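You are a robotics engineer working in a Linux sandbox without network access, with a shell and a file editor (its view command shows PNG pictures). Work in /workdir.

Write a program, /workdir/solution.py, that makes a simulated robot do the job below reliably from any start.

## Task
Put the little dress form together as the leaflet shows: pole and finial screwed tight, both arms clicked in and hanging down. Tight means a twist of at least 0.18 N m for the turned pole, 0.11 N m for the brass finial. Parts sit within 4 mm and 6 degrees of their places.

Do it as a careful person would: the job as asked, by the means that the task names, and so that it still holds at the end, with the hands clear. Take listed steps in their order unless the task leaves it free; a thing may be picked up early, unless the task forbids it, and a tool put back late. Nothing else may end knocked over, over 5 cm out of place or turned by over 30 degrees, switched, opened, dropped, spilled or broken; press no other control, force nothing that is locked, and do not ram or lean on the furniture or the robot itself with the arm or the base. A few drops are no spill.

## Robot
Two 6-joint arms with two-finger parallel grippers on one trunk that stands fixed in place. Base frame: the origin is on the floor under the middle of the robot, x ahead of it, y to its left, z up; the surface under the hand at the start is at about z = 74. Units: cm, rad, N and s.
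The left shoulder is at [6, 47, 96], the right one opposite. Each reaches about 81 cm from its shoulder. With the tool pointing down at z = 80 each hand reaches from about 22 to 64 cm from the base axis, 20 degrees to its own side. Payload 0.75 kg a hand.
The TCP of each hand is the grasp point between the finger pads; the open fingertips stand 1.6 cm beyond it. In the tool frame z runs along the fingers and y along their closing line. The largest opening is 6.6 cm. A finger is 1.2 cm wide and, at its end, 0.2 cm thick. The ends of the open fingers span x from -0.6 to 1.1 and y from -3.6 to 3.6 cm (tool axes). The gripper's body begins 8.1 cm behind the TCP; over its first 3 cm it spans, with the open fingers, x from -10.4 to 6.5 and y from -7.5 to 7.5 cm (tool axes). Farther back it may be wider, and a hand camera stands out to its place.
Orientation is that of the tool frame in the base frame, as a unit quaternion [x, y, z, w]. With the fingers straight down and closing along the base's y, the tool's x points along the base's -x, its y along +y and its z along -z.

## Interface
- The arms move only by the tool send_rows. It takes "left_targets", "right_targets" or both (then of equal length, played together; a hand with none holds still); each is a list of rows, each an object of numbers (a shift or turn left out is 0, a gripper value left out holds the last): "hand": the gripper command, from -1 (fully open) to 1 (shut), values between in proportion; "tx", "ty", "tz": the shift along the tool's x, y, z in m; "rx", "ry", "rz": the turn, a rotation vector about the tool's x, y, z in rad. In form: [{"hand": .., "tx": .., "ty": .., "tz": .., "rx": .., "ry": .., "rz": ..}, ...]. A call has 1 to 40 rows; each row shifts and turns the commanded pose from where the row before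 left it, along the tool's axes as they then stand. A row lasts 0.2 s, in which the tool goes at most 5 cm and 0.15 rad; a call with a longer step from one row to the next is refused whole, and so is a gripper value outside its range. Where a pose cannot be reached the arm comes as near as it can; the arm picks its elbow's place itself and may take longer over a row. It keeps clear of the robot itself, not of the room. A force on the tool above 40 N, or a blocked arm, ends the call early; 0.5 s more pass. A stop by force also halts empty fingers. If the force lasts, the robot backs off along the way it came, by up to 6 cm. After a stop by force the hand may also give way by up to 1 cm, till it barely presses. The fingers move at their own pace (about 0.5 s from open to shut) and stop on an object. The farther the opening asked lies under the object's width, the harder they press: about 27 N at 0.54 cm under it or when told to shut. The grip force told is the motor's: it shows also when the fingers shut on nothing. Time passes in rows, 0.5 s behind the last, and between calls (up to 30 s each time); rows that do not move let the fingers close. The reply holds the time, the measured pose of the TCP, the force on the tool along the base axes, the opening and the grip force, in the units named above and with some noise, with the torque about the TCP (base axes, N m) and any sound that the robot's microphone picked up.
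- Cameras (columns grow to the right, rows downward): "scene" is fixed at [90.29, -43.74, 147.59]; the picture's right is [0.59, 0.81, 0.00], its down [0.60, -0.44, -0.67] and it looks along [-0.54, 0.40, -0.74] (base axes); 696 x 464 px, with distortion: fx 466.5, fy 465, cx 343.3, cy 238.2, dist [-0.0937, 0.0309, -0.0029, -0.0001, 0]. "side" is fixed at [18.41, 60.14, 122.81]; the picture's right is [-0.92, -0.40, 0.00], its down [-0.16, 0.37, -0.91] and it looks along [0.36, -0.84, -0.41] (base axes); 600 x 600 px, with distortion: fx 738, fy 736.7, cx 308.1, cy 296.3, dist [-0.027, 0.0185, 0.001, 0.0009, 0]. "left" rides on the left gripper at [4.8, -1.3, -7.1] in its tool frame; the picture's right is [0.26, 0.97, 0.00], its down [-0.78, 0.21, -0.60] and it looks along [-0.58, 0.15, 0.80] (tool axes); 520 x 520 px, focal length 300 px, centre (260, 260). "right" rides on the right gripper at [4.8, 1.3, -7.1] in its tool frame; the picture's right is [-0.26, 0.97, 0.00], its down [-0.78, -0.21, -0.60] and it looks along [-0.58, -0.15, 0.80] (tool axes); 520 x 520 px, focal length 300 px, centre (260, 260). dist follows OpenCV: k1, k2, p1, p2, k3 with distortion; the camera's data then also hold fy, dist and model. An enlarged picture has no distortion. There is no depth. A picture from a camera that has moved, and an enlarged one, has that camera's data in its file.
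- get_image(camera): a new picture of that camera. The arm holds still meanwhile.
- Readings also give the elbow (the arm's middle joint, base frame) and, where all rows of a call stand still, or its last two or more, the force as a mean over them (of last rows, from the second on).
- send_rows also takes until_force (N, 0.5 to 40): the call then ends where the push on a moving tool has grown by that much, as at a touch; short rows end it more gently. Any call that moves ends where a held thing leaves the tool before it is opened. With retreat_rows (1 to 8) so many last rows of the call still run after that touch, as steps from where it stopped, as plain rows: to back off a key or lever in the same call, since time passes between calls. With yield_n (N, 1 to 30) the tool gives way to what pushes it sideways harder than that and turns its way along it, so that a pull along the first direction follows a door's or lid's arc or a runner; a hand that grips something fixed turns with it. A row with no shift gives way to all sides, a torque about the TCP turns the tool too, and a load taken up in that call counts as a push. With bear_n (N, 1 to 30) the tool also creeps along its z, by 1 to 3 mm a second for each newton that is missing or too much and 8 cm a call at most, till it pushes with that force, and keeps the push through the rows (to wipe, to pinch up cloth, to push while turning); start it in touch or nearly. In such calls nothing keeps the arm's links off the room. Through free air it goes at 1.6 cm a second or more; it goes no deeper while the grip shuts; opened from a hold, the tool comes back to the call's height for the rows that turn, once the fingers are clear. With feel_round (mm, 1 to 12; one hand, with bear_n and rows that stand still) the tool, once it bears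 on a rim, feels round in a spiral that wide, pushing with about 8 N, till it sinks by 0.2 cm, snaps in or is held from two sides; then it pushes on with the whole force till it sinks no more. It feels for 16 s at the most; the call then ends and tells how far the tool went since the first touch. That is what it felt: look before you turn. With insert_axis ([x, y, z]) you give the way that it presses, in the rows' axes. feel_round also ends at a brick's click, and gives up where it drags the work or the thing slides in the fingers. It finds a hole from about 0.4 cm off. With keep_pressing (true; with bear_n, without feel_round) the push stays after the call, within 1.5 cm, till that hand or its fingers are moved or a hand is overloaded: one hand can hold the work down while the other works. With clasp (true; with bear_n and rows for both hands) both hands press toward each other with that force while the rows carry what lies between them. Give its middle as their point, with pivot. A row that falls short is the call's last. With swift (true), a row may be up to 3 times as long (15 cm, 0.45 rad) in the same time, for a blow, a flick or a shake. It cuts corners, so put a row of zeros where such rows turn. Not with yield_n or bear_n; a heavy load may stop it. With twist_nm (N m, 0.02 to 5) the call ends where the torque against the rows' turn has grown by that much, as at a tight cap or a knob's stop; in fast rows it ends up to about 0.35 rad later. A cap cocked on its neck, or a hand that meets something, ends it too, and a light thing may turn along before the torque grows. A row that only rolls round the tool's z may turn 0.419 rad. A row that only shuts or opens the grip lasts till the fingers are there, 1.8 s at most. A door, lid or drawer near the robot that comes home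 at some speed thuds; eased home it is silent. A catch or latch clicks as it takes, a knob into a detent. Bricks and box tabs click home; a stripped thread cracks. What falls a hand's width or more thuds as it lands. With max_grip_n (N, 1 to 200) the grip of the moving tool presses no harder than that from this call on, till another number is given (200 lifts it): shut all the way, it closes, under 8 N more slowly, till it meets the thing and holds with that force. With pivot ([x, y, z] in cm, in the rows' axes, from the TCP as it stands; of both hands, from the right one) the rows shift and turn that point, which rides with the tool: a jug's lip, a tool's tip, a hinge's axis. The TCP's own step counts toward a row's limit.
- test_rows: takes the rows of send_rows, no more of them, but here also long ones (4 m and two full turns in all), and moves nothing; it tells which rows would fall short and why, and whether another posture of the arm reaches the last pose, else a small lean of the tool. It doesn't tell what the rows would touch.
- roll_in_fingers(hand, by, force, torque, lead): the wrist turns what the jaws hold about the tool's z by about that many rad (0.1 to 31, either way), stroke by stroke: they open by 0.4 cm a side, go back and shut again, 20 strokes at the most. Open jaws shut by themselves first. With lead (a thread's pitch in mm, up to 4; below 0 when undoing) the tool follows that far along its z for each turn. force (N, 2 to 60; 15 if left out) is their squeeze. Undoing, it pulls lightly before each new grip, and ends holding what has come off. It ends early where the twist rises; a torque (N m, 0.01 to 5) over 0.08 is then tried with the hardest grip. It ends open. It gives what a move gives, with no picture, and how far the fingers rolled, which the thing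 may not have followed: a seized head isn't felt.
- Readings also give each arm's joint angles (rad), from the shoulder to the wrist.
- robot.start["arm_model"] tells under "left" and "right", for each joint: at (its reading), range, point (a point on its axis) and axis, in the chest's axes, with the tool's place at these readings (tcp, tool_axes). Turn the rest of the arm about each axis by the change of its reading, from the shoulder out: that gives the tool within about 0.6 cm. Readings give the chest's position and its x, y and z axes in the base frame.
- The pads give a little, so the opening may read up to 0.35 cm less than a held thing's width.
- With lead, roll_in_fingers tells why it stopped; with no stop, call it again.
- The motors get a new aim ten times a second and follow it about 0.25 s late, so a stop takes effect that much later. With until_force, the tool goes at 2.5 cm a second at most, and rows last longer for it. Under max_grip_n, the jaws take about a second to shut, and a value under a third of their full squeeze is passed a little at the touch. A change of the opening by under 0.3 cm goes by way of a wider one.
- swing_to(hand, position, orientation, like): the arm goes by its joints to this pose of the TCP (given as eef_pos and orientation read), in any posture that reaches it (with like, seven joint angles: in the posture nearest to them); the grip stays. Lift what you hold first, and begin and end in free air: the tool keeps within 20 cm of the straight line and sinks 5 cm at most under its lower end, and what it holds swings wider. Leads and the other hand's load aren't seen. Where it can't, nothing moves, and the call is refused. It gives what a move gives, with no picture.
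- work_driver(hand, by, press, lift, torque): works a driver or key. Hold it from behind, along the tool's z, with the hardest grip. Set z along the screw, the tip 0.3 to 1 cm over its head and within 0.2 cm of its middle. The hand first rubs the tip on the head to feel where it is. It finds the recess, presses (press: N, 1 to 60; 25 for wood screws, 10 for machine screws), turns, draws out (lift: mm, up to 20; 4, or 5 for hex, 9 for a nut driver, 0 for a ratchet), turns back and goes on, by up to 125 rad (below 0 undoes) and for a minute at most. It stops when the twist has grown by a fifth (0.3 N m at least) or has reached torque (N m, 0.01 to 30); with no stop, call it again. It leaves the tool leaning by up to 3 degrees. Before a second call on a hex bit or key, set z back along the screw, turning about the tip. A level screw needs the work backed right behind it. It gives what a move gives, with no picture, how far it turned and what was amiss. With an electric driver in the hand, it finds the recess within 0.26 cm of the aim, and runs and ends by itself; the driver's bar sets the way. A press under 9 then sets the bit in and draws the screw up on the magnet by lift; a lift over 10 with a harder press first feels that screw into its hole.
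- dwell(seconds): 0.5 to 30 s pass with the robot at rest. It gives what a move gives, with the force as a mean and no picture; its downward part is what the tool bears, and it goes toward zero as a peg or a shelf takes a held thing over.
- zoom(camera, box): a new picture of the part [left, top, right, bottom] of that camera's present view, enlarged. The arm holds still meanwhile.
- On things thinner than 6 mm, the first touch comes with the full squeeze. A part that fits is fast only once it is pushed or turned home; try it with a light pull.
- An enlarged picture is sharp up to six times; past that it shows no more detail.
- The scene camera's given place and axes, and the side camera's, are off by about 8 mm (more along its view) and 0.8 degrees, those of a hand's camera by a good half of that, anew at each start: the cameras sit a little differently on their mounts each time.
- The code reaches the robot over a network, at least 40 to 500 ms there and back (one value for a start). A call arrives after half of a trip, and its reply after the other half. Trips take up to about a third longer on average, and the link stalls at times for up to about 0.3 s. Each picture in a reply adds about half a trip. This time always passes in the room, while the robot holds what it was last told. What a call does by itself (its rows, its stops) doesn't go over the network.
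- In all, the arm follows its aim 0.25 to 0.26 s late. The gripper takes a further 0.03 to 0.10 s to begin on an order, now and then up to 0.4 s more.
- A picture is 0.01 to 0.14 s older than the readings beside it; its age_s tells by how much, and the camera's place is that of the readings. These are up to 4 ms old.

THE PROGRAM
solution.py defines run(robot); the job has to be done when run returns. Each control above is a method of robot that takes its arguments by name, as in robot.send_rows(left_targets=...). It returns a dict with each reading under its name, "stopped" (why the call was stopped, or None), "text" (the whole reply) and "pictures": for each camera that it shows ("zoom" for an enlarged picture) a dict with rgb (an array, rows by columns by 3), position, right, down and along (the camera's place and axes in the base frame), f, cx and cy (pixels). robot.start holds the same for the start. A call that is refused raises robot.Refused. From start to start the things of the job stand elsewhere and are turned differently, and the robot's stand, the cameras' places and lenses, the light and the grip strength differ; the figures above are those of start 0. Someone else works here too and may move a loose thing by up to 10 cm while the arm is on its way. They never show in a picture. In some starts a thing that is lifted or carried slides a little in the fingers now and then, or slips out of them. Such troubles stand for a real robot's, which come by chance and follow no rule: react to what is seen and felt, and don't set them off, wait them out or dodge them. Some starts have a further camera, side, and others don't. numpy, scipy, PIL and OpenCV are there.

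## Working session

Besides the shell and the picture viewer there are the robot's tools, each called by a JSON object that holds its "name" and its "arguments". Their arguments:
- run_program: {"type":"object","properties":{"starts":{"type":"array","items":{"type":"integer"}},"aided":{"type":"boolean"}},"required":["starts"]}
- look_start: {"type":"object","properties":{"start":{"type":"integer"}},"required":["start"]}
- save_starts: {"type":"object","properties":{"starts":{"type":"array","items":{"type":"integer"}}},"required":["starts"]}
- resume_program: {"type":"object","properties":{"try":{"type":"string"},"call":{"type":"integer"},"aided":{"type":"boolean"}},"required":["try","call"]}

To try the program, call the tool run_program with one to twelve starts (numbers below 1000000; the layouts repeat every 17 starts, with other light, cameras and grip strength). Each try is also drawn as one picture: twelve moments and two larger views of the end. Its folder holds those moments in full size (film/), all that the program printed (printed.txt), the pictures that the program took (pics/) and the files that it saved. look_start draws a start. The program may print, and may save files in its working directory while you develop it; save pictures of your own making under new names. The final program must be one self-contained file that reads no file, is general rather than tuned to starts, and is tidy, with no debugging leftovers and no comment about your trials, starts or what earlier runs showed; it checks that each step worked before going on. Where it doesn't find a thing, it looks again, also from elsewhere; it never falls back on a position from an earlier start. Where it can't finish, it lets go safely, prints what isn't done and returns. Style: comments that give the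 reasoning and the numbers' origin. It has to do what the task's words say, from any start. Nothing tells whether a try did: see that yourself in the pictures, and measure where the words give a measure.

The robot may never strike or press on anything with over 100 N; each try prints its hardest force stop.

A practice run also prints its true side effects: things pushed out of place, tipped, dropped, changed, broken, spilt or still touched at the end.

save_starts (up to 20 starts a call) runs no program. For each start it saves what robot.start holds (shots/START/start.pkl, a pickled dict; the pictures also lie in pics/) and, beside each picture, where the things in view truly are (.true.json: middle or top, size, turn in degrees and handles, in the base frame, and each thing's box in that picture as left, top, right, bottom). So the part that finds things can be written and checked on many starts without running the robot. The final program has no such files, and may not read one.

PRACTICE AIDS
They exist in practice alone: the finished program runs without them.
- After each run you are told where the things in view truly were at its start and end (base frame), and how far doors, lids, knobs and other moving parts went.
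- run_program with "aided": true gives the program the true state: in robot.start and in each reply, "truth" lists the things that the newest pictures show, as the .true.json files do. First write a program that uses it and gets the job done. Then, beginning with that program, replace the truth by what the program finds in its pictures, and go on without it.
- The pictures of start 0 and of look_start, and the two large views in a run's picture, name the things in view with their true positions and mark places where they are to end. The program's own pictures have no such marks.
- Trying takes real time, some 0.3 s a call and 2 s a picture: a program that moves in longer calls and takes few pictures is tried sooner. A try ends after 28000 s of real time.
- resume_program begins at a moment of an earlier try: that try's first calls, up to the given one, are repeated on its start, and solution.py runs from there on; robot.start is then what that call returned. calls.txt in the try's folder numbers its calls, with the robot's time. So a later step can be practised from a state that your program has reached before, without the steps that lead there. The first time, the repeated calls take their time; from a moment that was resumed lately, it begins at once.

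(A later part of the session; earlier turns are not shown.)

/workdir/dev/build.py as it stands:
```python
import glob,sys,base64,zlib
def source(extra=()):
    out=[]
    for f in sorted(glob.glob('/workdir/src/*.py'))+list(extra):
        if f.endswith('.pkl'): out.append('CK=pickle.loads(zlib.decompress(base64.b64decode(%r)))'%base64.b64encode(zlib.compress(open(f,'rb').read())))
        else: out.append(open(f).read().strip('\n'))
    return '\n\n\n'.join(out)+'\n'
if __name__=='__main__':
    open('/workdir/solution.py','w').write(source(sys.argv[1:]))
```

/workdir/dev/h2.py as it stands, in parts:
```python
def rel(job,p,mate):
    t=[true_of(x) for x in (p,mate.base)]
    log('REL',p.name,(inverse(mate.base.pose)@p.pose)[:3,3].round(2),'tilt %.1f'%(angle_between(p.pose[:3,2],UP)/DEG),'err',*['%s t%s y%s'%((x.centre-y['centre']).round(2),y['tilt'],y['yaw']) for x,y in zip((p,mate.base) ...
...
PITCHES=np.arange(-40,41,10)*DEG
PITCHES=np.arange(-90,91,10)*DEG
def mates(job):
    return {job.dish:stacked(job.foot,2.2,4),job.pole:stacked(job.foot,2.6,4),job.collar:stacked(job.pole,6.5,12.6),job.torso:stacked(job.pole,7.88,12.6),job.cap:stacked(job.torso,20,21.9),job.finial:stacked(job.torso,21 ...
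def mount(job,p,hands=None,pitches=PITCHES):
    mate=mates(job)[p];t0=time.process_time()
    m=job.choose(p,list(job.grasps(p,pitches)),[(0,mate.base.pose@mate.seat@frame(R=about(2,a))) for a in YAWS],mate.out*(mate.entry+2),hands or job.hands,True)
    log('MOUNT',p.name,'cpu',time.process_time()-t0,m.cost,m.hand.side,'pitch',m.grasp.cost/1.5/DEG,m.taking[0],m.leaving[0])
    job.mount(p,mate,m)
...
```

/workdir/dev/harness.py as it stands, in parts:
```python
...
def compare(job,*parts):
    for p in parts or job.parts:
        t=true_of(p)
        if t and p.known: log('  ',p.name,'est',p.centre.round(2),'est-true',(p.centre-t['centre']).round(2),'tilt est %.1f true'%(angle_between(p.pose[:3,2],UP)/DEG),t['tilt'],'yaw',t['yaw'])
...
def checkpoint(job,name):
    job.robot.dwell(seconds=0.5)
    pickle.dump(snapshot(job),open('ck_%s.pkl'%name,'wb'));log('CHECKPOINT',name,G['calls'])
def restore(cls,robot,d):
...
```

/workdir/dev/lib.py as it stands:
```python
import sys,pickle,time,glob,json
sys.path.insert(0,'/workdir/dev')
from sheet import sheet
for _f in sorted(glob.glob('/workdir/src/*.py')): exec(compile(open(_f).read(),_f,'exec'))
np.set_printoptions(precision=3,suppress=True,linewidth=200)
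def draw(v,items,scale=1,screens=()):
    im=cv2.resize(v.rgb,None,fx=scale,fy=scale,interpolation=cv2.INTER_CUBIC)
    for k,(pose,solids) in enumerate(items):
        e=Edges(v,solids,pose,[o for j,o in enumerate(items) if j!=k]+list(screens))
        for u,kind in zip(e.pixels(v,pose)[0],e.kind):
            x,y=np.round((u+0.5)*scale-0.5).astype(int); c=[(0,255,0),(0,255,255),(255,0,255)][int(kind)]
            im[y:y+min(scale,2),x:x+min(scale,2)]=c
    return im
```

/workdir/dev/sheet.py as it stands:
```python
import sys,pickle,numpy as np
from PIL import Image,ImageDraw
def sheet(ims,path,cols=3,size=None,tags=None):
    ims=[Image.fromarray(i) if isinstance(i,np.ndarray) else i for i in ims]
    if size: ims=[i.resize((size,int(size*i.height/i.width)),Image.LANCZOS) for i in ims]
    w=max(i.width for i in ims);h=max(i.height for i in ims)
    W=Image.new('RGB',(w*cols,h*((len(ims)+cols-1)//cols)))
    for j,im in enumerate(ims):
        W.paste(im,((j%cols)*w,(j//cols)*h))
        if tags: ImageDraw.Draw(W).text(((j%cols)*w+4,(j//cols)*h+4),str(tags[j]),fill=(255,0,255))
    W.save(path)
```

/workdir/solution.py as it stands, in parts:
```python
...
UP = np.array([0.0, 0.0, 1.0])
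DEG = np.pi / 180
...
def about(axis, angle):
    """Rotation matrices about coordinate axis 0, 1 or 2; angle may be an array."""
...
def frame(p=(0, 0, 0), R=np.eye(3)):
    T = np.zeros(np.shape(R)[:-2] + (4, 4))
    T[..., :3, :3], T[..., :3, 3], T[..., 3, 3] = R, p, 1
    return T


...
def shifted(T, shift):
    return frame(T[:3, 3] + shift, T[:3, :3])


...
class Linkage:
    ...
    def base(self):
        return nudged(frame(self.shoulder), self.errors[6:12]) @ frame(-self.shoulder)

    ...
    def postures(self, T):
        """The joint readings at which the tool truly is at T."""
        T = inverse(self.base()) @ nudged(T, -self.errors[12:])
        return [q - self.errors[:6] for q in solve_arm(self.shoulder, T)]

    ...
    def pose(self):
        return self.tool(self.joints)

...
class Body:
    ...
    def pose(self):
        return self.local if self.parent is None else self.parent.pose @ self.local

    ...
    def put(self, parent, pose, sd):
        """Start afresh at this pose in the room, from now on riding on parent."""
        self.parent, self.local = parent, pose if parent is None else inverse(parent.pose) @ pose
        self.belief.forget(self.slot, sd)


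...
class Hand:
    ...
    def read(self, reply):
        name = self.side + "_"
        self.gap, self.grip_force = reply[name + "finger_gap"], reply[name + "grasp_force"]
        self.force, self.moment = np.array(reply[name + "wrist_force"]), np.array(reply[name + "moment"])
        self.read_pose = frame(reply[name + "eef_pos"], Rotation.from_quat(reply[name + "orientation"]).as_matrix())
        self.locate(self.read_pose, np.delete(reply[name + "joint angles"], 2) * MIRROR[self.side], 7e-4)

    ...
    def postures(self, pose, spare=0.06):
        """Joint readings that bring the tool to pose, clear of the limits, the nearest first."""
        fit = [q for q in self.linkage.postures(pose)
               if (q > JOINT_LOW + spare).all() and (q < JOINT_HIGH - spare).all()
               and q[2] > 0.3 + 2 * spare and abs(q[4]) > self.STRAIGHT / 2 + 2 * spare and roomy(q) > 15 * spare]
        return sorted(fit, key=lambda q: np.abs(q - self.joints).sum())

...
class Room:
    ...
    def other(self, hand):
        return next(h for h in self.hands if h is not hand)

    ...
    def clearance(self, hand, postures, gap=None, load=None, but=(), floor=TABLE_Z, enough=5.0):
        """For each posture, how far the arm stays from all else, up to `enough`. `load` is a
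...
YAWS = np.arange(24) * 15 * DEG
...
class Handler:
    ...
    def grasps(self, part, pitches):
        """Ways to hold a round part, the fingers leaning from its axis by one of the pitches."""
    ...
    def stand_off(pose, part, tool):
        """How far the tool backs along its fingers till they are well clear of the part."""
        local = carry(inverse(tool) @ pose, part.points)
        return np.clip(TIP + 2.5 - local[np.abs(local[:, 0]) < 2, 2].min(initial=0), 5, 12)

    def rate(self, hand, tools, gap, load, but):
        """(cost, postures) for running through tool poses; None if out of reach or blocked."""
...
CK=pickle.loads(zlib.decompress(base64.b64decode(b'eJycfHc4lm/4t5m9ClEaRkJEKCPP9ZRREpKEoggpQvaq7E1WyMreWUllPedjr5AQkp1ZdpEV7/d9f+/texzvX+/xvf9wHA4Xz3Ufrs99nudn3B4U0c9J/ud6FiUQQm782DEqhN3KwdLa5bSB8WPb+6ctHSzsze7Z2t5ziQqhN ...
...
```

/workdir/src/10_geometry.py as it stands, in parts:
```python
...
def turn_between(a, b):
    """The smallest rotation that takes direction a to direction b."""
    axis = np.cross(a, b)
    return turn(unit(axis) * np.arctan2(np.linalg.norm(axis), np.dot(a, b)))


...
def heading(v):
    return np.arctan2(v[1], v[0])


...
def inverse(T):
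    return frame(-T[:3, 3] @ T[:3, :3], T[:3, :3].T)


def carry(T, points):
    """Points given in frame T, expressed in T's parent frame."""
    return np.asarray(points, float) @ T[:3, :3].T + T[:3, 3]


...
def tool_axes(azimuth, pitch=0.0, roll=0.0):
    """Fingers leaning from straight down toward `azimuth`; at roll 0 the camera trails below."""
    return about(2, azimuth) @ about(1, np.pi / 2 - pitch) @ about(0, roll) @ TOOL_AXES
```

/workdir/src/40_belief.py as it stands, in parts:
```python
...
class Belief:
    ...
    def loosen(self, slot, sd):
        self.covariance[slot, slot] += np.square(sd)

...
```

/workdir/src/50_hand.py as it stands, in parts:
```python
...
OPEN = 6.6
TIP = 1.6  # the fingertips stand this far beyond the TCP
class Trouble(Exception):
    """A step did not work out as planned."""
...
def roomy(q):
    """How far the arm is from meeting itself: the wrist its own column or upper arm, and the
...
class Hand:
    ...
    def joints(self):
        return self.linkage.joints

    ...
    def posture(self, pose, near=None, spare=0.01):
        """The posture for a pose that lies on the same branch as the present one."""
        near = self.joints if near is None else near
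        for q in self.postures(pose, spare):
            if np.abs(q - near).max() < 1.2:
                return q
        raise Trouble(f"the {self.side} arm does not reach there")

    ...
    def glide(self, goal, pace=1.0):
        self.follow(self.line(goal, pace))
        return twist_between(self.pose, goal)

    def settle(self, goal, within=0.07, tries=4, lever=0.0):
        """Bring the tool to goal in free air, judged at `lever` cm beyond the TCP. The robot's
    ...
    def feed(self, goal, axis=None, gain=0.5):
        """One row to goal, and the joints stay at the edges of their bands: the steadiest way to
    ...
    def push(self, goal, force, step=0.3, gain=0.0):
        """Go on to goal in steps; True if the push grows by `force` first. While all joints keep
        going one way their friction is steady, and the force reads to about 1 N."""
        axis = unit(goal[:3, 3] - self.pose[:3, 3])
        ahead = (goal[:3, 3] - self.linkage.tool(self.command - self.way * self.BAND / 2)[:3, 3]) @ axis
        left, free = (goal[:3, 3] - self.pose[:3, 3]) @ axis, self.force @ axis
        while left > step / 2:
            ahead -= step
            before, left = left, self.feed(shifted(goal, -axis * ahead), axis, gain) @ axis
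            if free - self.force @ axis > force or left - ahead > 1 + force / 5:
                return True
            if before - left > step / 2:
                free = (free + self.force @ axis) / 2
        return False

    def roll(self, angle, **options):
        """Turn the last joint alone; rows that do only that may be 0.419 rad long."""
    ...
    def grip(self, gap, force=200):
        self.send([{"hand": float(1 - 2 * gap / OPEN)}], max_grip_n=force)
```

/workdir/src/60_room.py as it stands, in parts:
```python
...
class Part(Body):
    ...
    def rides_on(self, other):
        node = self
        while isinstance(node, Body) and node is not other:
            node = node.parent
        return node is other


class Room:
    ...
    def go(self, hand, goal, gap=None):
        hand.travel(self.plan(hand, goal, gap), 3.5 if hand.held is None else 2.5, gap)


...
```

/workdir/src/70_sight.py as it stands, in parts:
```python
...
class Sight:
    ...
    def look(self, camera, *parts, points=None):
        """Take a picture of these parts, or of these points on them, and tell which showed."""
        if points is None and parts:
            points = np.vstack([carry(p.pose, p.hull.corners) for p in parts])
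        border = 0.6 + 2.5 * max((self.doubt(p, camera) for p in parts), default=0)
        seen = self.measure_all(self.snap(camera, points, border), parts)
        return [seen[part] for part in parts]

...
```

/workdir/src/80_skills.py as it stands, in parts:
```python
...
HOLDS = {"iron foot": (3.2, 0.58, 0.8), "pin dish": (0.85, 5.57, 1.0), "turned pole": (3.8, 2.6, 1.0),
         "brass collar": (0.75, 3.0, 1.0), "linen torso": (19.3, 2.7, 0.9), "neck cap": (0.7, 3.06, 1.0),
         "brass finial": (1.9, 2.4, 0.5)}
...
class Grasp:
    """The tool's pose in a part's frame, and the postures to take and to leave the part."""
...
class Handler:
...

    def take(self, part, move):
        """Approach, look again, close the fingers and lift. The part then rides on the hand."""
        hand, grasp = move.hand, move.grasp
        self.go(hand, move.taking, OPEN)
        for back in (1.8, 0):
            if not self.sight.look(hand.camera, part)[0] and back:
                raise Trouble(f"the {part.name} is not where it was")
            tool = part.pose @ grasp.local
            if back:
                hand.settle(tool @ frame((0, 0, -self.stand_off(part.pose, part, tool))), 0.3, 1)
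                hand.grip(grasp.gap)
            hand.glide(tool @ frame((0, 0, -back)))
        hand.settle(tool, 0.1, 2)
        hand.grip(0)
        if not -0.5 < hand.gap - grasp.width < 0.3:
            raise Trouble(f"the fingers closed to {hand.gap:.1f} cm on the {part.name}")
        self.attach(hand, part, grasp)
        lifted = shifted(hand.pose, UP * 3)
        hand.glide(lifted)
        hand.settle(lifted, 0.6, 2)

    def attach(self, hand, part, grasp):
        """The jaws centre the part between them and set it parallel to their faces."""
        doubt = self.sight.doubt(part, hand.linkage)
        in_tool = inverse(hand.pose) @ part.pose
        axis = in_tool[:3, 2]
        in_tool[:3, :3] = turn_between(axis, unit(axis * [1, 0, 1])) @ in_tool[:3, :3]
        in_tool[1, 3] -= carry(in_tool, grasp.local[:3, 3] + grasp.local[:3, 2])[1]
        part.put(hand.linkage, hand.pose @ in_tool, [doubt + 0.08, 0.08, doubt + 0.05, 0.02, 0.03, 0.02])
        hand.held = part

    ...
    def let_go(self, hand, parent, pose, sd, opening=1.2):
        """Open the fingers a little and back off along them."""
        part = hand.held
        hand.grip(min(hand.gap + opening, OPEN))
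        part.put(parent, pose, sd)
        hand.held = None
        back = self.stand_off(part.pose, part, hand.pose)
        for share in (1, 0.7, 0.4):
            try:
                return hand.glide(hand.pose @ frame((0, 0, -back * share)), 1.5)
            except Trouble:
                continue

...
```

```bash
cd /workdir && cat > dev/off.py <<'E'
exec(open('/workdir/dev/lib.py').read())
import os
os.makedirs('/tmp/off',exist_ok=True);os.chdir('/tmp/off')
exec(open('/workdir/dev/harness.py').read())
exec(open('/workdir/dev/h2.py').read())
def log(*a): print(*a)
class Fake:
    Refused=KeyError
def offline(path,cls=None):
    d=pickle.load(open('/workdir/'+path,'rb'));r=Fake();r.start=pickle.load(open('/workdir/shots/0/start.pkl','rb'))
    job=restore(cls or Fitter,r,d)
    for h,x in zip(job.hands,d['hands']): h.linkage.joints=x['joints']
    job.room.leaflet_x=lambda y:62.
    return job
E
cat > /tmp/t.py <<'E'
exec(open('/workdir/dev/off.py').read())
job=offline('runs/024_start0/ck_cap.pkl')
job.cap.put(job.torso,job.torso.pose@frame((0,0,20)),[.04]*3+[.005]*3)
p=job.finial;mate=mates(job)[p]
gs=list(job.grasps(p,PITCHES));print(len(gs))
for h in job.hands:
    tk=[g for g in gs if h.postures(p.pose@g.local)]
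    print(h.side,'take',len(tk),sorted({round(g.cost/1.2/DEG) for g in tk}))
    for g in tk:
        n=[a for a in YAWS if h.postures(mate.base.pose@mate.seat@frame(R=about(2,a))@g.local)]
        tool=p.pose@g.local
        back=job.stand_off(p.pose,p,tool)
        tools = [tool, shifted(tool, UP * 3), tool @ frame((0, 0, -back / 2)), tool @ frame((0, 0, -back))]
        r=job.rate(h,tools,g.gap,[],[p])
        if r and n and g.cost<.7:
            out=[]
            for a in n:
                goal=mate.base.pose@mate.seat@frame(R=about(2,a));tool=goal@g.local
                r2=job.rate(h,[tool,tool@frame((0,0,-4)),goal@frame(mate.out*(mate.entry+2))@g.local],3.4,[],[p])
                out.append(r2 is not None)
            print(round(g.cost/1.2/DEG),len(n),sum(out),job.room.clearance(h,h.postures(tool)[0],3.4,[],[p,job.room.other(h)]))
E
python3 /tmp/t.py | head -40
```

```text
456
left take 121 [10, 20, 30, 40, 50, 60, 70, 80, 90]
30 14 12 [0.682]
30 14 12 [0.682]
30 14 12 [0.682]
20 16 12 [0.671]
20 16 12 [0.671]
20 16 12 [0.671]
20 16 12 [0.671]
10 23 12 [0.743]
10 23 12 [0.753]
10 23 12 [0.773]
10 23 12 [0.704]
10 22 15 [0.743]
10 22 15 [0.753]
10 22 15 [0.704]
10 22 15 [0.773]
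10 22 15 [0.704]
20 17 13 [0.671]
20 17 13 [0.671]
20 17 13 [0.671]
20 17 13 [0.671]
20 17 13 [0.745]
20 17 13 [0.687]
20 17 13 [0.745]
20 17 13 [0.647]
20 17 13 [0.671]
30 15 13 [0.682]
30 15 13 [0.682]
30 15 13 [0.682]
30 15 13 [0.682]
30 15 13 [0.682]
right take 324 [0, 10, 20, 30, 40, 50, 60, 70, 80, 90]
```

```bash
cd /workdir && python3 - <<'E'
s=open('src/50_hand.py').read()
s=s.replace("""            before, left = left, self.feed(shifted(goal, -axis * ahead), axis, gain) @ axis
            if free - self.force @ axis > force or left - ahead > 1 + force / 5:
""","""            lag = self.feed(shifted(goal, -axis * ahead), axis, gain) @ axis
            before, left = left, ahead + lag
            if free - self.force @ axis > force or lag > 1 + force / 5:
""")
open('src/50_hand.py','w').write(s)
E
grep -n "roll\|   q " runs/017_start0/log.txt | cut -c1-170 | tail -48; cat runs/017_start0/printed.txt | head; grep -n "REL" runs/017_start0/log.txt | cut -c1-100
```

```text
22:[174 327s]    l 15 rows roll [38.13 13.03 81.62] F [-4.9  2.   5.4] Mz 0.08 gap 2.46 27.1
23:[174 327s]    q [-0.813  0.584  1.556  0.004  1.002  2.888] M [0.23, 0.1, 0.08]
29:[177 332s]    l 15 rows roll [38.35 13.04 81.58] F [-1.4  0.8  1.4] Mz -0.03 gap 3.55 0.0
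30:[177 332s]    q [-0.811  0.585  1.557  0.006  0.994 -2.885] M [0.06, 0.02, -0.03]
36:[182 342s]    l 15 rows roll [38.22 13.15 81.62] F [-0.6  1.9  2.2] Mz 0.07 gap 2.46 27.1
37:[182 342s]    q [-0.812  0.585  1.556  0.009  1.004  2.884] M [-0.05, 0.32, 0.07]
43:[185 347s]    l 15 rows roll [38.09 12.99 81.5 ] F [ 0.  -1.7  3. ] Mz -0.03 gap 3.55 0.1
44:[185 347s]    q [-0.817  0.586  1.559  0.009  0.997 -2.888] M [0.2, 0.19, -0.03]
50:[190 356s]    l 15 rows roll [38.29 12.99 81.47] F [-0.5 -1.4  3.8] Mz 0.09 gap 2.48 27.2
51:[190 356s]    q [-0.812  0.591  1.55   0.004  1.002  2.891] M [0.2, 0.03, 0.09]
57:[193 360s]    l 15 rows roll [38.4  13.12 81.45] F [-2.5  1.4  0.8] Mz -0.06 gap 3.57 0.1
58:[193 360s]    q [-0.81   0.591  1.55   0.01   1.002 -2.887] M [-0.03, -0.03, -0.06]
65:[198 370s]    l 15 rows roll [38.48 13.02 81.37] F [ 0.9 -0.8  0.1] Mz -0.3 gap 2.48 27.0
66:[198 370s]    q [-0.81   0.595  1.546  0.009  1.     1.366] M [0.05, 0.05, -0.3]
72:[201 372s]    l 1 rows roll [38.48 13.03 81.37] F [ 0.9 -1.1  1.5] Mz 0.2 gap 2.46 26.8
73:[201 372s]    q [-0.81   0.595  1.546  0.008  1.     1.358] M [0.1, 0.01, 0.2]
74:[202 373s]    l 1 rows roll [38.5  13.04 81.37] F [ 0.8 -1.5  1.1] Mz 0.28 gap 2.46 27.2
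75:[202 373s]    q [-0.81   0.595  1.547  0.009  1.     1.369] M [0.05, 0.1, 0.28]
76:[203 374s]    l 1 rows roll [38.5  13.05 81.37] F [-0.5 -1.9  0.8] Mz 0.34 gap 2.46 26.5
77:[203 374s]    q [-0.809  0.595  1.547  0.009  1.     1.389] M [0.04, 0.09, 0.34]
78:[204 375s]    l 1 rows roll [38.51 13.06 81.36] F [ 1.4 -2.3  1.8] Mz 0.34 gap 2.46 27.7
79:[204 375s]    q [-0.809  0.595  1.548  0.01   0.998  1.407] M [0.03, 0.07, 0.34]
80:[205 375s]    l 1 rows roll [38.51 13.06 81.36] F [ 0.1 -1.4  0.4] Mz 0.37 gap 2.46 27.2
81:[205 375s]    q [-0.809  0.594  1.548  0.01   0.998  1.424] M [0.07, 0.04, 0.37]
82:[206 376s]    l 1 rows roll [38.51 13.06 81.38] F [ 0.5 -2.   1.2] Mz 0.36 gap 2.46 27.1
83:[206 376s]    q [-0.808  0.594  1.548  0.007  0.998  1.45 ] M [-0.01, 0.08, 0.36]
84:[207 377s]    l 1 rows roll [38.51 13.06 81.38] F [ 1.1 -2.3  1.4] Mz 0.39 gap 2.48 27.4
85:[207 377s]    q [-0.808  0.594  1.548  0.007  0.998  1.468] M [0.0, 0.08, 0.39]
86:[208 378s]    l 1 rows roll [38.53 13.05 81.38] F [ 1.3 -2.1  0.6] Mz 0.35 gap 2.44 27.2
87:[208 378s]    q [-0.808  0.594  1.549  0.007  0.996  1.487] M [0.08, 0.17, 0.35]
88:[209 379s]    l 1 rows roll [38.55 13.06 81.38] F [ 1.5 -1.4  0.3] Mz 0.35 gap 2.44 27.4
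89:[209 379s]    q [-0.808  0.594  1.548  0.009  0.997  1.51 ] M [0.08, 0.19, 0.35]
90:[210 379s]    l 1 rows roll [38.55 13.07 81.38] F [ 0.6 -1.6  0.6] Mz 0.33 gap 2.48 26.8
91:[210 379s]    q [-0.808  0.594  1.548  0.009  0.997  1.53 ] M [0.05, 0.03, 0.33]
92:[211 380s]    l 1 rows roll [38.56 13.08 81.38] F [ 0.8 -1.6  1.1] Mz 0.36 gap 2.48 27.1
93:[211 380s]    q [-0.808  0.594  1.548  0.01   0.997  1.546] M [0.03, 0.07, 0.36]
94:[212 381s]    l 1 rows roll [38.54 13.1  81.39] F [-1.   2.3 -0.1] Mz 0.32 gap 2.48 26.8
95:[212 381s]    q [-0.808  0.594  1.548  0.01   0.998  1.571] M [0.05, 0.03, 0.32]
100:[214 382s]    l 1 rows roll [38.56 13.09 81.38] F [ 0.8 -1.2  1.4] Mz 0.24 gap 2.48 27.6
101:[214 382s]    q [-0.808  0.594  1.549  0.008  0.997  1.672] M [0.05, 0.06, 0.24]
102:[215 383s]    l 1 rows roll [38.55 13.12 81.38] F [-1.7  1.2  0. ] Mz 0.22 gap 2.46 27.0
103:[215 383s]    q [-0.808  0.593  1.549  0.01   0.998  1.77 ] M [-0.06, -0.1, 0.22]
104:[216 384s]    l 1 rows roll [38.53 13.11 81.38] F [ 0.5 -1.   0.9] Mz 0.29 gap 2.46 26.6
105:[216 384s]    q [-0.808  0.594  1.549  0.009  0.999  1.865] M [0.02, 0.1, 0.29]
106:[217 385s]    l 1 rows roll [38.6  13.13 81.37] F [ 0.4 -2.   1.8] Mz 0.39 gap 2.48 27.4
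107:[217 385s]    q [-0.808  0.594  1.548  0.014  0.997  1.964] M [0.0, -0.24, 0.39]
108:[218 386s]    l 1 rows roll [38.86 13.48 81.39] F [-0.5  2.5  0.2] Mz 0.28 gap 2.48 26.6
109:[218 386s]    q [-0.799  0.593  1.549  0.012  1.     2.077] M [-0.11, -0.44, 0.28]
11:[167 313s] REL turned pole [0.01 0.01 2.88] inhand [0.01 0.01 2.88] [-0.005  0.001  1.   ]
25:[175 327s] REL turned pole [0.02 0.02 2.85] inhand [0.02 0.02 2.85] [-0.005  0.001  1.   ]
39:[183 342s] REL turned pole [0.03 0.02 2.8 ] inhand [0.03 0.02 2.8 ] [-0.005  0.001  1.   ]
53:[191 356s] REL turned pole [0.03 0.02 2.69] inhand [0.03 0.02 2.69] [-0.004  0.     1.   ]
68:[199 370s] REL turned pole [0.02 0.   2.57] inhand [0.02 0.   2.57] [-0.002  0.003  1.   ]
97:[213 381s] REL turned pole [ 0.01 -0.01  2.56] inhand [ 0.01 -0.01  2.56] [-0.     0.004  1.   ]
111:[219 386s] REL turned pole [ 0.01 -0.02  2.6 ] inhand [ 0.01 -0.02  2.6 ] [0.001 0.006 1.   ]
```

```bash
cd /workdir && cat > src/87_screwing.py <<'E'
# ---------------------------------------------------------------------------------------------
# Screwing: long strokes of the last joint, with the fingers straight down the part's axis
# ---------------------------------------------------------------------------------------------
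class Screwer(Fitter):
    def over(self, hand, part, R=None):
        """The tool on the part's axis at its holding height, turned like R or as it is now."""
        height, _, beyond = HOLDS[part.name]
        R = hand.pose[:3, :3] if R is None else R
        return frame(carry(part.pose, UP * (height + beyond)), turn_between(R[:, 2], -UP) @ R)

    def sweep(self, hand, q, part, gap):
        """The widest range through which the last joint can turn in this posture."""
        angles = np.linspace(-2.9, 2.9, 30)
        postures = np.c_[np.tile(q[:5], (30, 1)), angles]
        stack = [p for p in self.parts if p.rides_on(self.foot)]
        free = (self.room.clearance(hand, postures, gap, [], stack) > 1.2) & (roomy(postures) > 0.3)
        runs = [angles[list(run)] for ok, run in itertools.groupby(range(30), free.__getitem__) if ok]
        run = max(runs, key=len, default=[])
        if len(run) < 6:
            raise Trouble(f"there is no room to turn the {part.name}")
        return run[0], run[-1]

    def stroke(self, hand, part, squeeze, snug):
        """Go back with open fingers, grip and turn on. True if the twist rose on the way."""
        gap = HOLDS[part.name][1] + 1.0
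        hand.grip(gap)
        low, high = self.sweep(hand, hand.joints, part, gap)
        hand.roll(low - hand.joints[5])
        self.belief.loosen(self.foot.slot, [0.15, 0.15, 0, 0, 0, 0])
        self.sight.look(self.room.other(hand).camera, part, part.parent, points=carry(part.pose, part.hull.corners))
        hand.settle(self.over(hand, part), 0.12, 2)
        hand.grip(0, squeeze)
        hand.feed(shifted(hand.pose, -UP * 0.15), UP, 0)
        stopped = hand.roll(high - 0.25 - hand.joints[5], twist_nm=snug)
        self.belief.loosen(part.slot, [0, 0, 0.1, 0, 0, 0])
        return stopped
E
cat > dev/e5.py <<'E'
def main(robot):
    job=restore(Screwer,robot,CK);S=job.sight;job.room.leaflet_x=lambda y:62.
    job.cap.put(job.torso,job.torso.pose@frame((0,0,20)),[.04,.04,.04,.005,.005,0])
    p=job.finial;h=job.left;mate=mates(job)[p]
    mount(job,p);checkpoint(job,'finial')
    tool=job.over(h,p,tool_axes(heading(p.centre-h.shoulder)))
    job.go(h,[h.postures(tool@frame((0,0,-4)))[0]],3.4)
    S.look(h.camera,p,job.torso)
    h.glide(tool)
    for i in range(2):
        job.belief.loosen(job.torso.slot,[0,0,0,0,0,.5])
        log(job.stroke(h,p,15,.08));S.look(job.right.camera,job.torso);rel(job,p,mate)
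    h.grip(3.4)
E
python3 dev/build.py dev/harness.py runs/024_start0/ck_cap.pkl dev/h2.py dev/e5.py
```

```text
(no output)
```

{"name": "resume_program", "arguments": {"try": "024_start0", "call": 337, "aided": true}}

```text
start 0: the program ran to its end; ended at 705 s after 60 calls; force stops 0; side effects: none; picture: runs/025_start0/film.png
truly, at the start (base frame, cm): iron foot middle [42.3, -12.1, 76.0], turned -92.0 degrees; pin dish middle [54.9, 4.4, 74.7], turned 68.0 degrees; brass collar middle [56.3, -4.2, 74.7], turned 36.0 degrees; linen torso middle [33.9, -28.5, 84.9], turned 128.0 degrees; neck cap middle [31.9, -2.2, 74.5], turned -25.0 degrees; padded arm middle [51.2, -27.0, 74.9], turned -5.0 degrees; padded arm middle [49.1, -21.1, 74.9], turned -180.0 degrees; turned pole middle [47.8, -0.9, 80.3], turned -90.0 degrees; brass finial middle [30.3, -9.9, 75.8], turned -157.0 degrees; full bobbin middle [50.5, 14.7, 74.6], turned -90.0 degrees; full bobbin middle [50.5, 20.0, 74.6], turned -90.0 degrees; cotton reel middle [56.5, 14.7, 76.2], turned -90.0 degrees; satin ribbon reel middle [52.0, -59.2, 77.1], turned 155.0 degrees; cotton reel middle [56.5, 20.0, 76.2], turned -90.0 degrees; full bobbin middle [50.5, 25.3, 74.6], turned -90.0 degrees
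truly, at the end (base frame, cm): iron foot middle [38.5, 13.0, 76.0], turned 160.0 degrees; pin dish middle [38.5, 13.0, 76.9], turned 58.0 degrees; brass collar middle [38.5, 13.0, 83.7], turned 58.0 degrees; linen torso middle [38.5, 13.1, 95.3], turned -108.0 degrees; neck cap middle [38.4, 13.1, 104.9], turned 133.0 degrees; padded arm middle [51.2, -27.0, 74.9], turned -5.0 degrees; padded arm middle [49.1, -21.1, 74.9], turned -180.0 degrees; turned pole middle [38.5, 13.0, 82.9], turned 84.0 degrees; brass finial middle [38.5, 13.1, 107.6], turned 29.0 degrees; full bobbin middle [50.5, 14.7, 74.6], turned -90.0 degrees; full bobbin middle [50.5, 20.0, 74.6], turned -90.0 degrees; cotton reel middle [56.5, 14.7, 76.2], turned -90.0 degrees; cotton reel middle [56.5, 20.0, 76.2], turned -90.0 degrees; full bobbin middle [50.5, 25.3, 74.6], turned -90.0 degrees; cotton reel middle [56.5, 25.3, 76.2], turned -90.0 degrees; full bobbin middle [50.5, 30.6, 74.6], turned -90.0 degrees
```

```bash
cd /workdir; cut -c1-190 runs/025_start0/log.txt | tail -66
```

```text
339  l follow29 29.66 -8.44 81.37 F 2 -4 0.1 q [-1.17  0.82  1.17  0.02  0.8  -0.07]
340 v340_left f1432 finial 0.64/3/1.0
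341  l follow5 29.41 -7.98 80.64 F 1 -2 -0.9
342  l grip1 29.41 -7.91 80.63 F 1 -3 -0.8 gap 4.58 0.0
343  l follow7 30.04 -9.21 78.54 F 1 -2 -0.1
344 v344_left f1156 finial 0.67/3/1.0
345  l follow7 30.18 -9.51 76.28 F -2 3 -0.7
346  l follow5 30.19 -9.69 76.44 F -3 7 1.9
347  l grip1 30.17 -9.67 76.47 F -3 8 0.4 gap 2.38 27.3
348  l follow8 30.17 -9.60 78.65 F 4 -8 -1.7
349  l follow5 30.07 -9.52 79.30 F 1 -2 -1.5
350 v350_left f848 finial 0.70/1/1.0
352  l follow44 38.61 13.78 111.06 F 5 -3 1.8 q [-0.75  0.14  1.26 -0.11  1.39  0.21]
353 v353_left f452 torso 0.76/15/0.4 d[-0.16 -0.38  0.08], finial 0.80/1/1.0, cap 0.94/3/0.9 d[-0.1  -0.01 -0.1 ], arm 0.60/1/1.0 d[-0.06  0.04 -0.1 ], arm 0.51/1/0.5 d[ 0.   -0.07  0.09]
354  r follow33 31.62 5.87 108.80 F -1 -1 0.3 q [ 1.19  0.29  1.36 -0.47  0.72  0.66]
355  l follow5 38.18 13.37 110.52 F 2 -3 0.4
356  l feed 38.27 13.28 110.14 F 2 -4 1.8
357 v357_right f1027 torso 0.69/3/0.1 d[ 0.22  0.05 -0.09], finial 0.84/3/0.5 d[-0.11 -0.07  0.06], cap 0.75/9/0.9 d[-0.15 -0.13 -0.  ]
357 REL brass finial [-0.02  0.21 23.23] tilt 0.4 err [-0.05  0.04  0.06] t1 y-150.0 [-0.01  0.11  0.08] t0 y121.0
358  l feed 38.30 13.34 109.66 F 1 -2 1.2
359  l feed 38.37 13.32 109.56 F 1 -1 1.7
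360  l feed 38.42 13.26 109.28 F 1 -1 1.5
361  l feed 38.39 13.30 109.08 F 0 0 1.3
362  l feed 38.25 13.22 108.81 F 2 -0 1.5
363  l feed 38.27 13.21 108.53 F 1 -2 1.8
364  l feed 38.27 13.25 108.41 F 5 -4 1.9
365  l feed 38.31 13.25 108.41 F 3 -4 4.2
366  l feed 38.27 13.34 108.43 F 2 -2 2.5
367  l feed 38.31 13.27 108.43 F -1 1 6.1
368 v368_right f1300 torso 0.45/7/0.1 d[0.05 0.09 0.05], cap 0.77/9/0.9 d[-0.12 -0.1   0.02], finial 0.89/3/0.5
368 REL brass finial [-0.04  0.12 21.47] tilt 0.9 err [-0.09  0.05  0.02] t0 y-150.0 [-0.03  0.08  0.1 ] t0 y121.0
369  l feed 38.44 13.10 108.39 F 0 -2 10.9
370 v370_right f1300 torso 0.49/25/0.1 d[ 0.1  -0.09 -0.04], finial 0.81/6/0.5, cap 0.48/2/0.9
370 REL brass finial [-0.29  0.06 21.46] tilt 1.3 err [-0.02  0.07 -0.  ] t1 y-150.0 [-0.03  0.17  0.09] t1 y120.0
371  l relax1 38.27 13.25 108.44 F -3 4 -6.2
372  l grip1 38.31 13.22 108.61 F -4 3 -2.5 gap 3.57 0.0
373  l follow8 37.36 14.75 113.43 F 2 -2 0.4
374 v374_right f1200 torso 0.60/2/0.1, cap 0.78/21/0.9 d[-0.13 -0.05  0.01], finial 0.82/4/1.0 d[-0.11 -0.06  0.03]
374 REL brass finial [ 0.01  0.02 21.46] tilt 0.3 err [-0.    0.08  0.02] t0 y-150.0 [0.01 0.04 0.11] t0 y121.0
375 CHECKPOINT finial 375
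376  r follow32 33.41 -38.58 110.70 F 0 -1 -0.1 q [ 0.27 -0.46  1.92  0.04  1.33 -0.04]
377  l follow12 38.40 13.01 112.76 F -6 7 -6.5 q [-0.81  0.53  0.56  0.    2.04 -0.07]
378 v378_left f754 torso 0.82/6/0.7 d[-0.04 -0.03 -0.09], foot 0.98/0/0.3, cap 0.91/2/0.6, finial 0.70/3/1.0
379  l follow9 38.59 13.09 107.93 F 4 -2 0.9
380  l grip1 38.61 13.05 107.93 F 5 -5 2.5 gap 3.38 0.1
381  l roll6 38.50 13.02 107.94 F 1 -1 -0.5 Mz -0.02
382 v382_right f1794 
383  l follow5 38.34 13.08 108.33 F 1 -0 0.1
384  l grip1 38.29 13.08 108.34 F 0 0 -0.4 gap 2.38 12.8
385  l feed 38.34 13.06 108.33 F 6 -5 7.1
386  l roll12 38.30 13.11 108.30 F 4 -5 7.1 Mz 0.05 q [-0.81  0.42  0.9   0.01  1.81  2.24]
386 None
387 v387_right f784 arm 0.88/1/0.9 d[0.05 0.01 0.11]
387 REL brass finial [ 0.    0.04 21.48] tilt 0.4 err [-0.16 -0.15  0.15] t0 y-60.0 [-0.12 -0.06  0.12] t0 y40.0
388  l grip1 38.26 13.09 108.29 F 1 -2 1.3 gap 3.4 0.2
389  l roll12 38.12 13.19 108.27 F -3 3 -1.0 Mz -0.02 q [-0.81  0.42  0.91  0.01  1.82 -2.48]
390 v390_right f1794 
391  l follow5 38.21 13.11 108.60 F -3 3 -3.2
392  l follow5 38.43 12.91 108.22 F 4 -4 3.1
393  l grip1 38.42 12.95 108.23 F 5 -4 4.1 gap 2.38 16.0
394  l feed 38.37 13.02 108.22 F 6 -5 5.0
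395  l roll12 38.36 13.06 108.22 F 4 -4 1.7 Mz 0.07 q [-0.81  0.42  0.91  0.01  1.81  2.24]
395 None
396 v396_right f784 arm 0.89/0/0.9
396 REL brass finial [ 0.    0.04 21.48] tilt 0.4 err [-0.16 -0.05  0.15] t0 y30.0 [-0.12 -0.06  0.12] t0 y-108.0
397  l grip1 38.32 13.05 108.22 F 1 -2 1.8 gap 3.39 0.0
```

View /workdir/runs/025_start0/film.png

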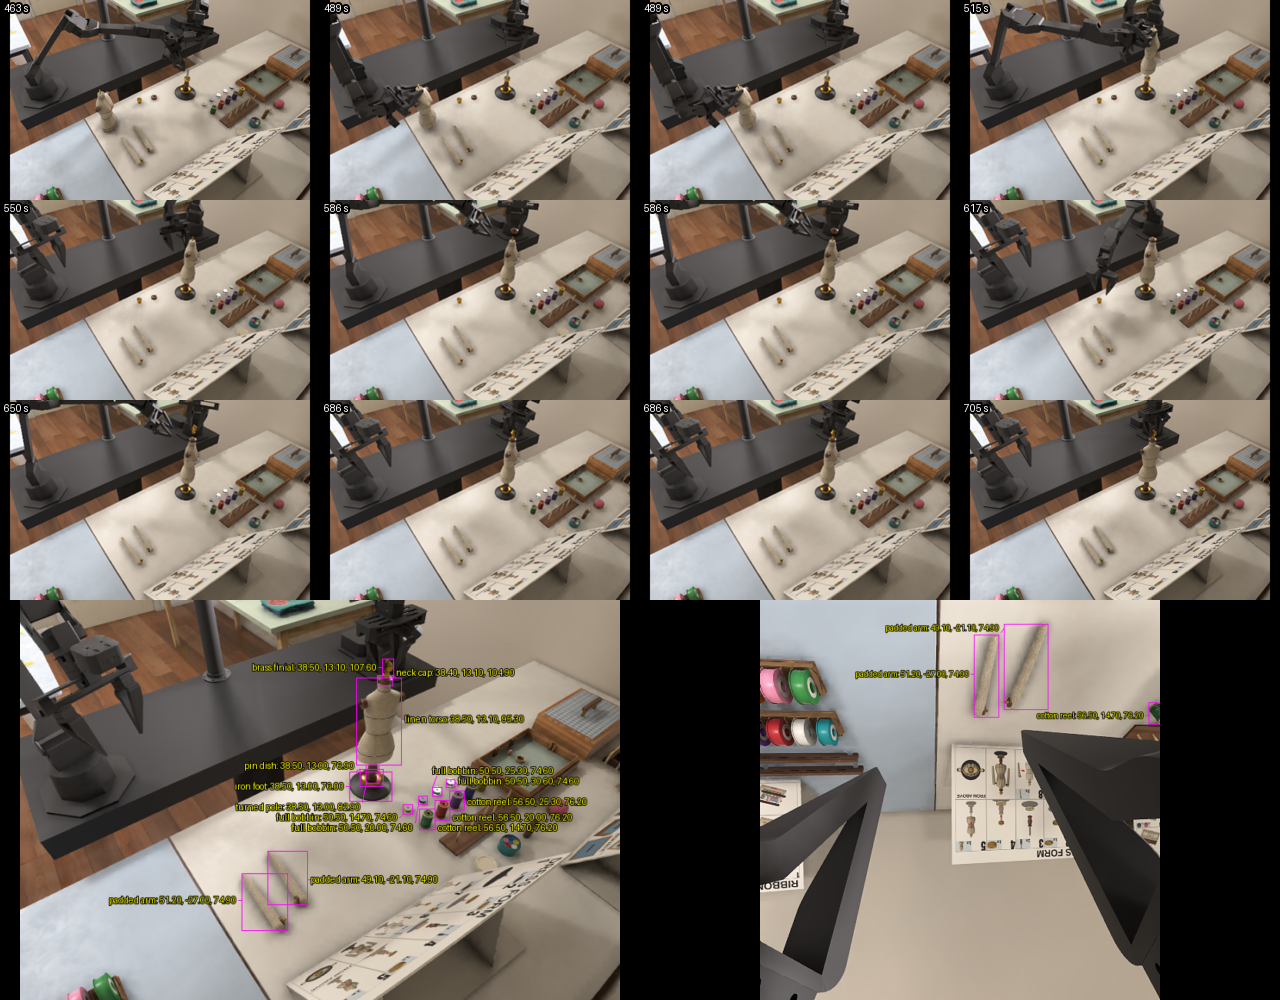

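```bash
cd /workdir && python3 - <<'E'
s=open('src/80_skills.py').read()
a=s.index("    def take(self, part, move):");b=s.index("    def attach(self")
s=s[:a]+'''    def close_on(self, hand, part, grasp, postures, force=200):
        """Approach, look again, and close the fingers."""
        self.go(hand, postures, OPEN)
        for back in (1.8, 0):
            if not self.sight.look(hand.camera, part)[0] and back:
                raise Trouble(f"the {part.name} is not where it was")
            tool = part.pose @ grasp.local
            if back:
                hand.settle(tool @ frame((0, 0, -self.stand_off(part.pose, part, tool))), 0.3, 1)
                hand.grip(grasp.gap)
            hand.glide(tool @ frame((0, 0, -back)))
        hand.settle(tool, 0.1, 2)
        hand.grip(0, force)

    def take(self, part, move):
        """Pick the part up. It then rides on the hand."""
        hand, grasp = move.hand, move.grasp
        self.close_on(hand, part, grasp, move.taking)
        if not -0.5 < hand.gap - grasp.width < 0.3:
            raise Trouble(f"the fingers closed to {hand.gap:.1f} cm on the {part.name}")
        self.attach(hand, part, grasp)
        lifted = shifted(hand.pose, UP * 3)
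        hand.glide(lifted)
        hand.settle(lifted, 0.6, 2)

'''+s[b:]
s=s.replace("""        hand.held = None
        back = self.stand_off(part.pose, part, hand.pose)
""","""        hand.held = None
        self.back_off(hand, part)

    def back_off(self, hand, part):
        back = self.stand_off(part.pose, part, hand.pose)
""")
open('src/80_skills.py','w').write(s)
E
cat > src/87_screwing.py <<'E'
# ---------------------------------------------------------------------------------------------
# Screwing: long strokes of the last joint, with the fingers straight down the part's axis
# ---------------------------------------------------------------------------------------------
ROLLS = np.linspace(-2.9, 2.9, 30)


class Screwer(Fitter):
    def stack(self):
        return [part for part in self.parts if part.rides_on(self.foot)]

    def over(self, part, R):
        """The tool on the part's axis at its holding height, turned about like R."""
        height, _, beyond = HOLDS[part.name]
        return frame(carry(part.pose, UP * (height + beyond)), turn_between(R[:, 2], -UP) @ R)

    def straddle(self, hand, part):
        """Lower the open fingers round a part that stands on the stack."""
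        tool = self.over(part, tool_axes(heading(part.centre - hand.shoulder)))
        rise = carry(part.pose, part.points)[:, 2].max() + TIP + 0.8 - tool[2, 3]
        postures = hand.postures(tool)[:1] + hand.postures(shifted(tool, UP * rise), 0.02)[:1]
        if len(postures) < 2:
            raise Trouble(f"the {hand.side} arm does not reach over the {part.name}")
        self.go(hand, [np.r_[postures[0][:5], roll] for roll in ROLLS[::3]] + postures, HOLDS[part.name][1] + 1.6)
        if not self.sight.look(hand.camera, part, part.parent)[0]:
            raise Trouble(f"the {part.name} is not seen on its stud")
        hand.settle(shifted(self.over(part, hand.pose[:3, :3]), UP * rise), 0.3, 1)
        hand.glide(self.over(part, hand.pose[:3, :3]))

    def sweep(self, hand):
        """The widest range through which the last joint can turn in this posture."""
        postures = np.c_[np.tile(hand.joints[:5], (len(ROLLS), 1)), ROLLS]
        free = (self.room.clearance(hand, postures, None, [], self.stack()) > 0.7) & (roomy(postures) > 0.3)
        runs = [ROLLS[list(run)] for ok, run in itertools.groupby(range(len(ROLLS)), free.__getitem__) if ok]
        run = max(runs, key=len, default=[])
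        if len(run) < 6:
            raise Trouble(f"the {hand.side} hand has no room to turn")
        return run[0], run[-1]

    def regrip(self, hand, part, roll, squeeze):
        """Open a little, turn the empty fingers to `roll`, centre them and grip again."""
        hand.grip(HOLDS[part.name][1] + 1.0)
        hand.roll(roll - hand.joints[5])
        self.belief.loosen(self.foot.slot, [0.15, 0.15, 0, 0, 0, 0])
        self.belief.loosen(part.slot, [0, 0, 0.08, 0, 0, 0])
        self.sight.look(hand.camera, part, part.parent)
        hand.settle(self.over(part, hand.pose[:3, :3]), 0.12, 2)
        hand.grip(0, squeeze)

    def screw(self, hand, part, tight, squeeze):
        low, high = self.sweep(hand)
        turned = 0.0
        while turned < 60:
            self.regrip(hand, part, low, squeeze)
            hand.feed(shifted(hand.pose, -UP * 0.15), UP, 0)
            stopped = hand.roll(high - 0.25 - hand.joints[5], twist_nm=0.6 * tight)
            turned += hand.joints[5] - low
            if stopped:
                twists = []
                for _ in range(8):
                    hand.roll(0.025)
                    twists.append(hand.moment[2])
                if np.mean(twists[-3:]) > 1.25 * tight + 0.05:
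                    break
        hand.grip(HOLDS[part.name][1] + 1.6)
        return turned

    def steady(self, hand):
        """Hold the torso's neck from the side, under the cap, so that it cannot turn on its rod."""
        neck, options = carry(self.torso.pose, UP * 18.95), []
        for pitch, swing in itertools.product((90, 100), range(-45, 46, 15)):
            R = tool_axes(heading(neck - hand.shoulder) + swing * DEG, pitch * DEG)
            tool = frame(neck - R[:, 2] * 1.1, R)
            rated = self.rate(hand, [tool @ frame((0, 0, -back)) for back in (0, 3, 7)], 4.8, [], self.stack())
            if rated:
                options.append((rated[0], Grasp(inverse(self.torso.pose) @ tool, 2.7, 0), rated[1]))
        if not options:
            raise Trouble(f"the {hand.side} arm does not reach the torso's neck")
        self.close_on(hand, self.torso, *min(options, key=lambda option: option[0])[1:])
E
cat > dev/e5.py <<'E'
def main(robot):
    job=restore(Screwer,robot,CK);S=job.sight;job.room.leaflet_x=lambda y:62.
    p=job.finial;h=job.left;o=job.right;mate=mates(job)[p]
    job.steady(o);compare(job,job.torso,p)
    job.room.go=lambda hand,goal,gap=None,f=job.room.go:f(hand,goal,gap) if hand is h else None
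    job.straddle(h,p)
    r=Screwer.regrip
    def regrip(s,*a): r(s,*a);rel(job,p,mate)
    Screwer.regrip=regrip
    log('turned',job.screw(h,p,.11,18))
    S.look(h.camera,p,job.torso);rel(job,p,mate)
    o.grip(4.8);job.back_off(o,job.torso)
    S.look(o.camera,p,job.torso);rel(job,p,mate)
    checkpoint(job,'tight')
E
python3 dev/build.py dev/harness.py runs/025_start0/ck_finial.pkl dev/h2.py dev/e5.py
```

```text
(no output)
```

{"name": "resume_program", "arguments": {"try": "025_start0", "call": 375, "aided": true}}

```text
start 0: the program ran to its end; ended at 811 s after 92 calls; force stops 0; side effects: none; picture: runs/026_start0/film.png
truly, at the start (base frame, cm): iron foot middle [42.3, -12.1, 76.0], turned -92.0 degrees; pin dish middle [54.9, 4.4, 74.7], turned 68.0 degrees; brass collar middle [56.3, -4.2, 74.7], turned 36.0 degrees; linen torso middle [33.9, -28.5, 84.9], turned 128.0 degrees; neck cap middle [31.9, -2.2, 74.5], turned -25.0 degrees; padded arm middle [51.2, -27.0, 74.9], turned -5.0 degrees; padded arm middle [49.1, -21.1, 74.9], turned -180.0 degrees; turned pole middle [47.8, -0.9, 80.3], turned -90.0 degrees; brass finial middle [30.3, -9.9, 75.8], turned -157.0 degrees; full bobbin middle [50.5, 14.7, 74.6], turned -90.0 degrees; full bobbin middle [50.5, 20.0, 74.6], turned -90.0 degrees; cotton reel middle [56.5, 14.7, 76.2], turned -90.0 degrees; satin ribbon reel middle [52.0, -59.2, 77.1], turned 155.0 degrees; cotton reel middle [56.5, 20.0, 76.2], turned -90.0 degrees; full bobbin middle [50.5, 25.3, 74.6], turned -90.0 degrees
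truly, at the end (base frame, cm): iron foot middle [38.5, 13.0, 76.0], turned 160.0 degrees; pin dish middle [38.5, 13.0, 76.9], turned 58.0 degrees; linen torso middle [38.5, 13.0, 95.3], turned 117.0 degrees; neck cap middle [38.5, 13.1, 104.9], turned -3.0 degrees; padded arm middle [51.2, -27.0, 74.9], turned -5.0 degrees; padded arm middle [49.1, -21.1, 74.9], turned -180.0 degrees; turned pole middle [38.5, 13.0, 82.9], turned 84.0 degrees; brass finial middle [38.5, 13.0, 107.2], turned -164.0 degrees; full bobbin middle [50.5, 14.7, 74.6], turned -90.0 degrees; full bobbin middle [50.5, 20.0, 74.6], turned -90.0 degrees; cotton reel middle [56.5, 14.7, 76.2], turned -90.0 degrees; cotton reel middle [56.5, 20.0, 76.2], turned -90.0 degrees; full bobbin middle [50.5, 25.3, 74.6], turned -90.0 degrees; cotton reel middle [56.5, 25.3, 76.2], turned -90.0 degrees; full bobbin middle [50.5, 30.6, 74.6], turned -90.0 degrees; cotton reel middle [56.5, 30.6, 76.2], turned -90.0 degrees
```

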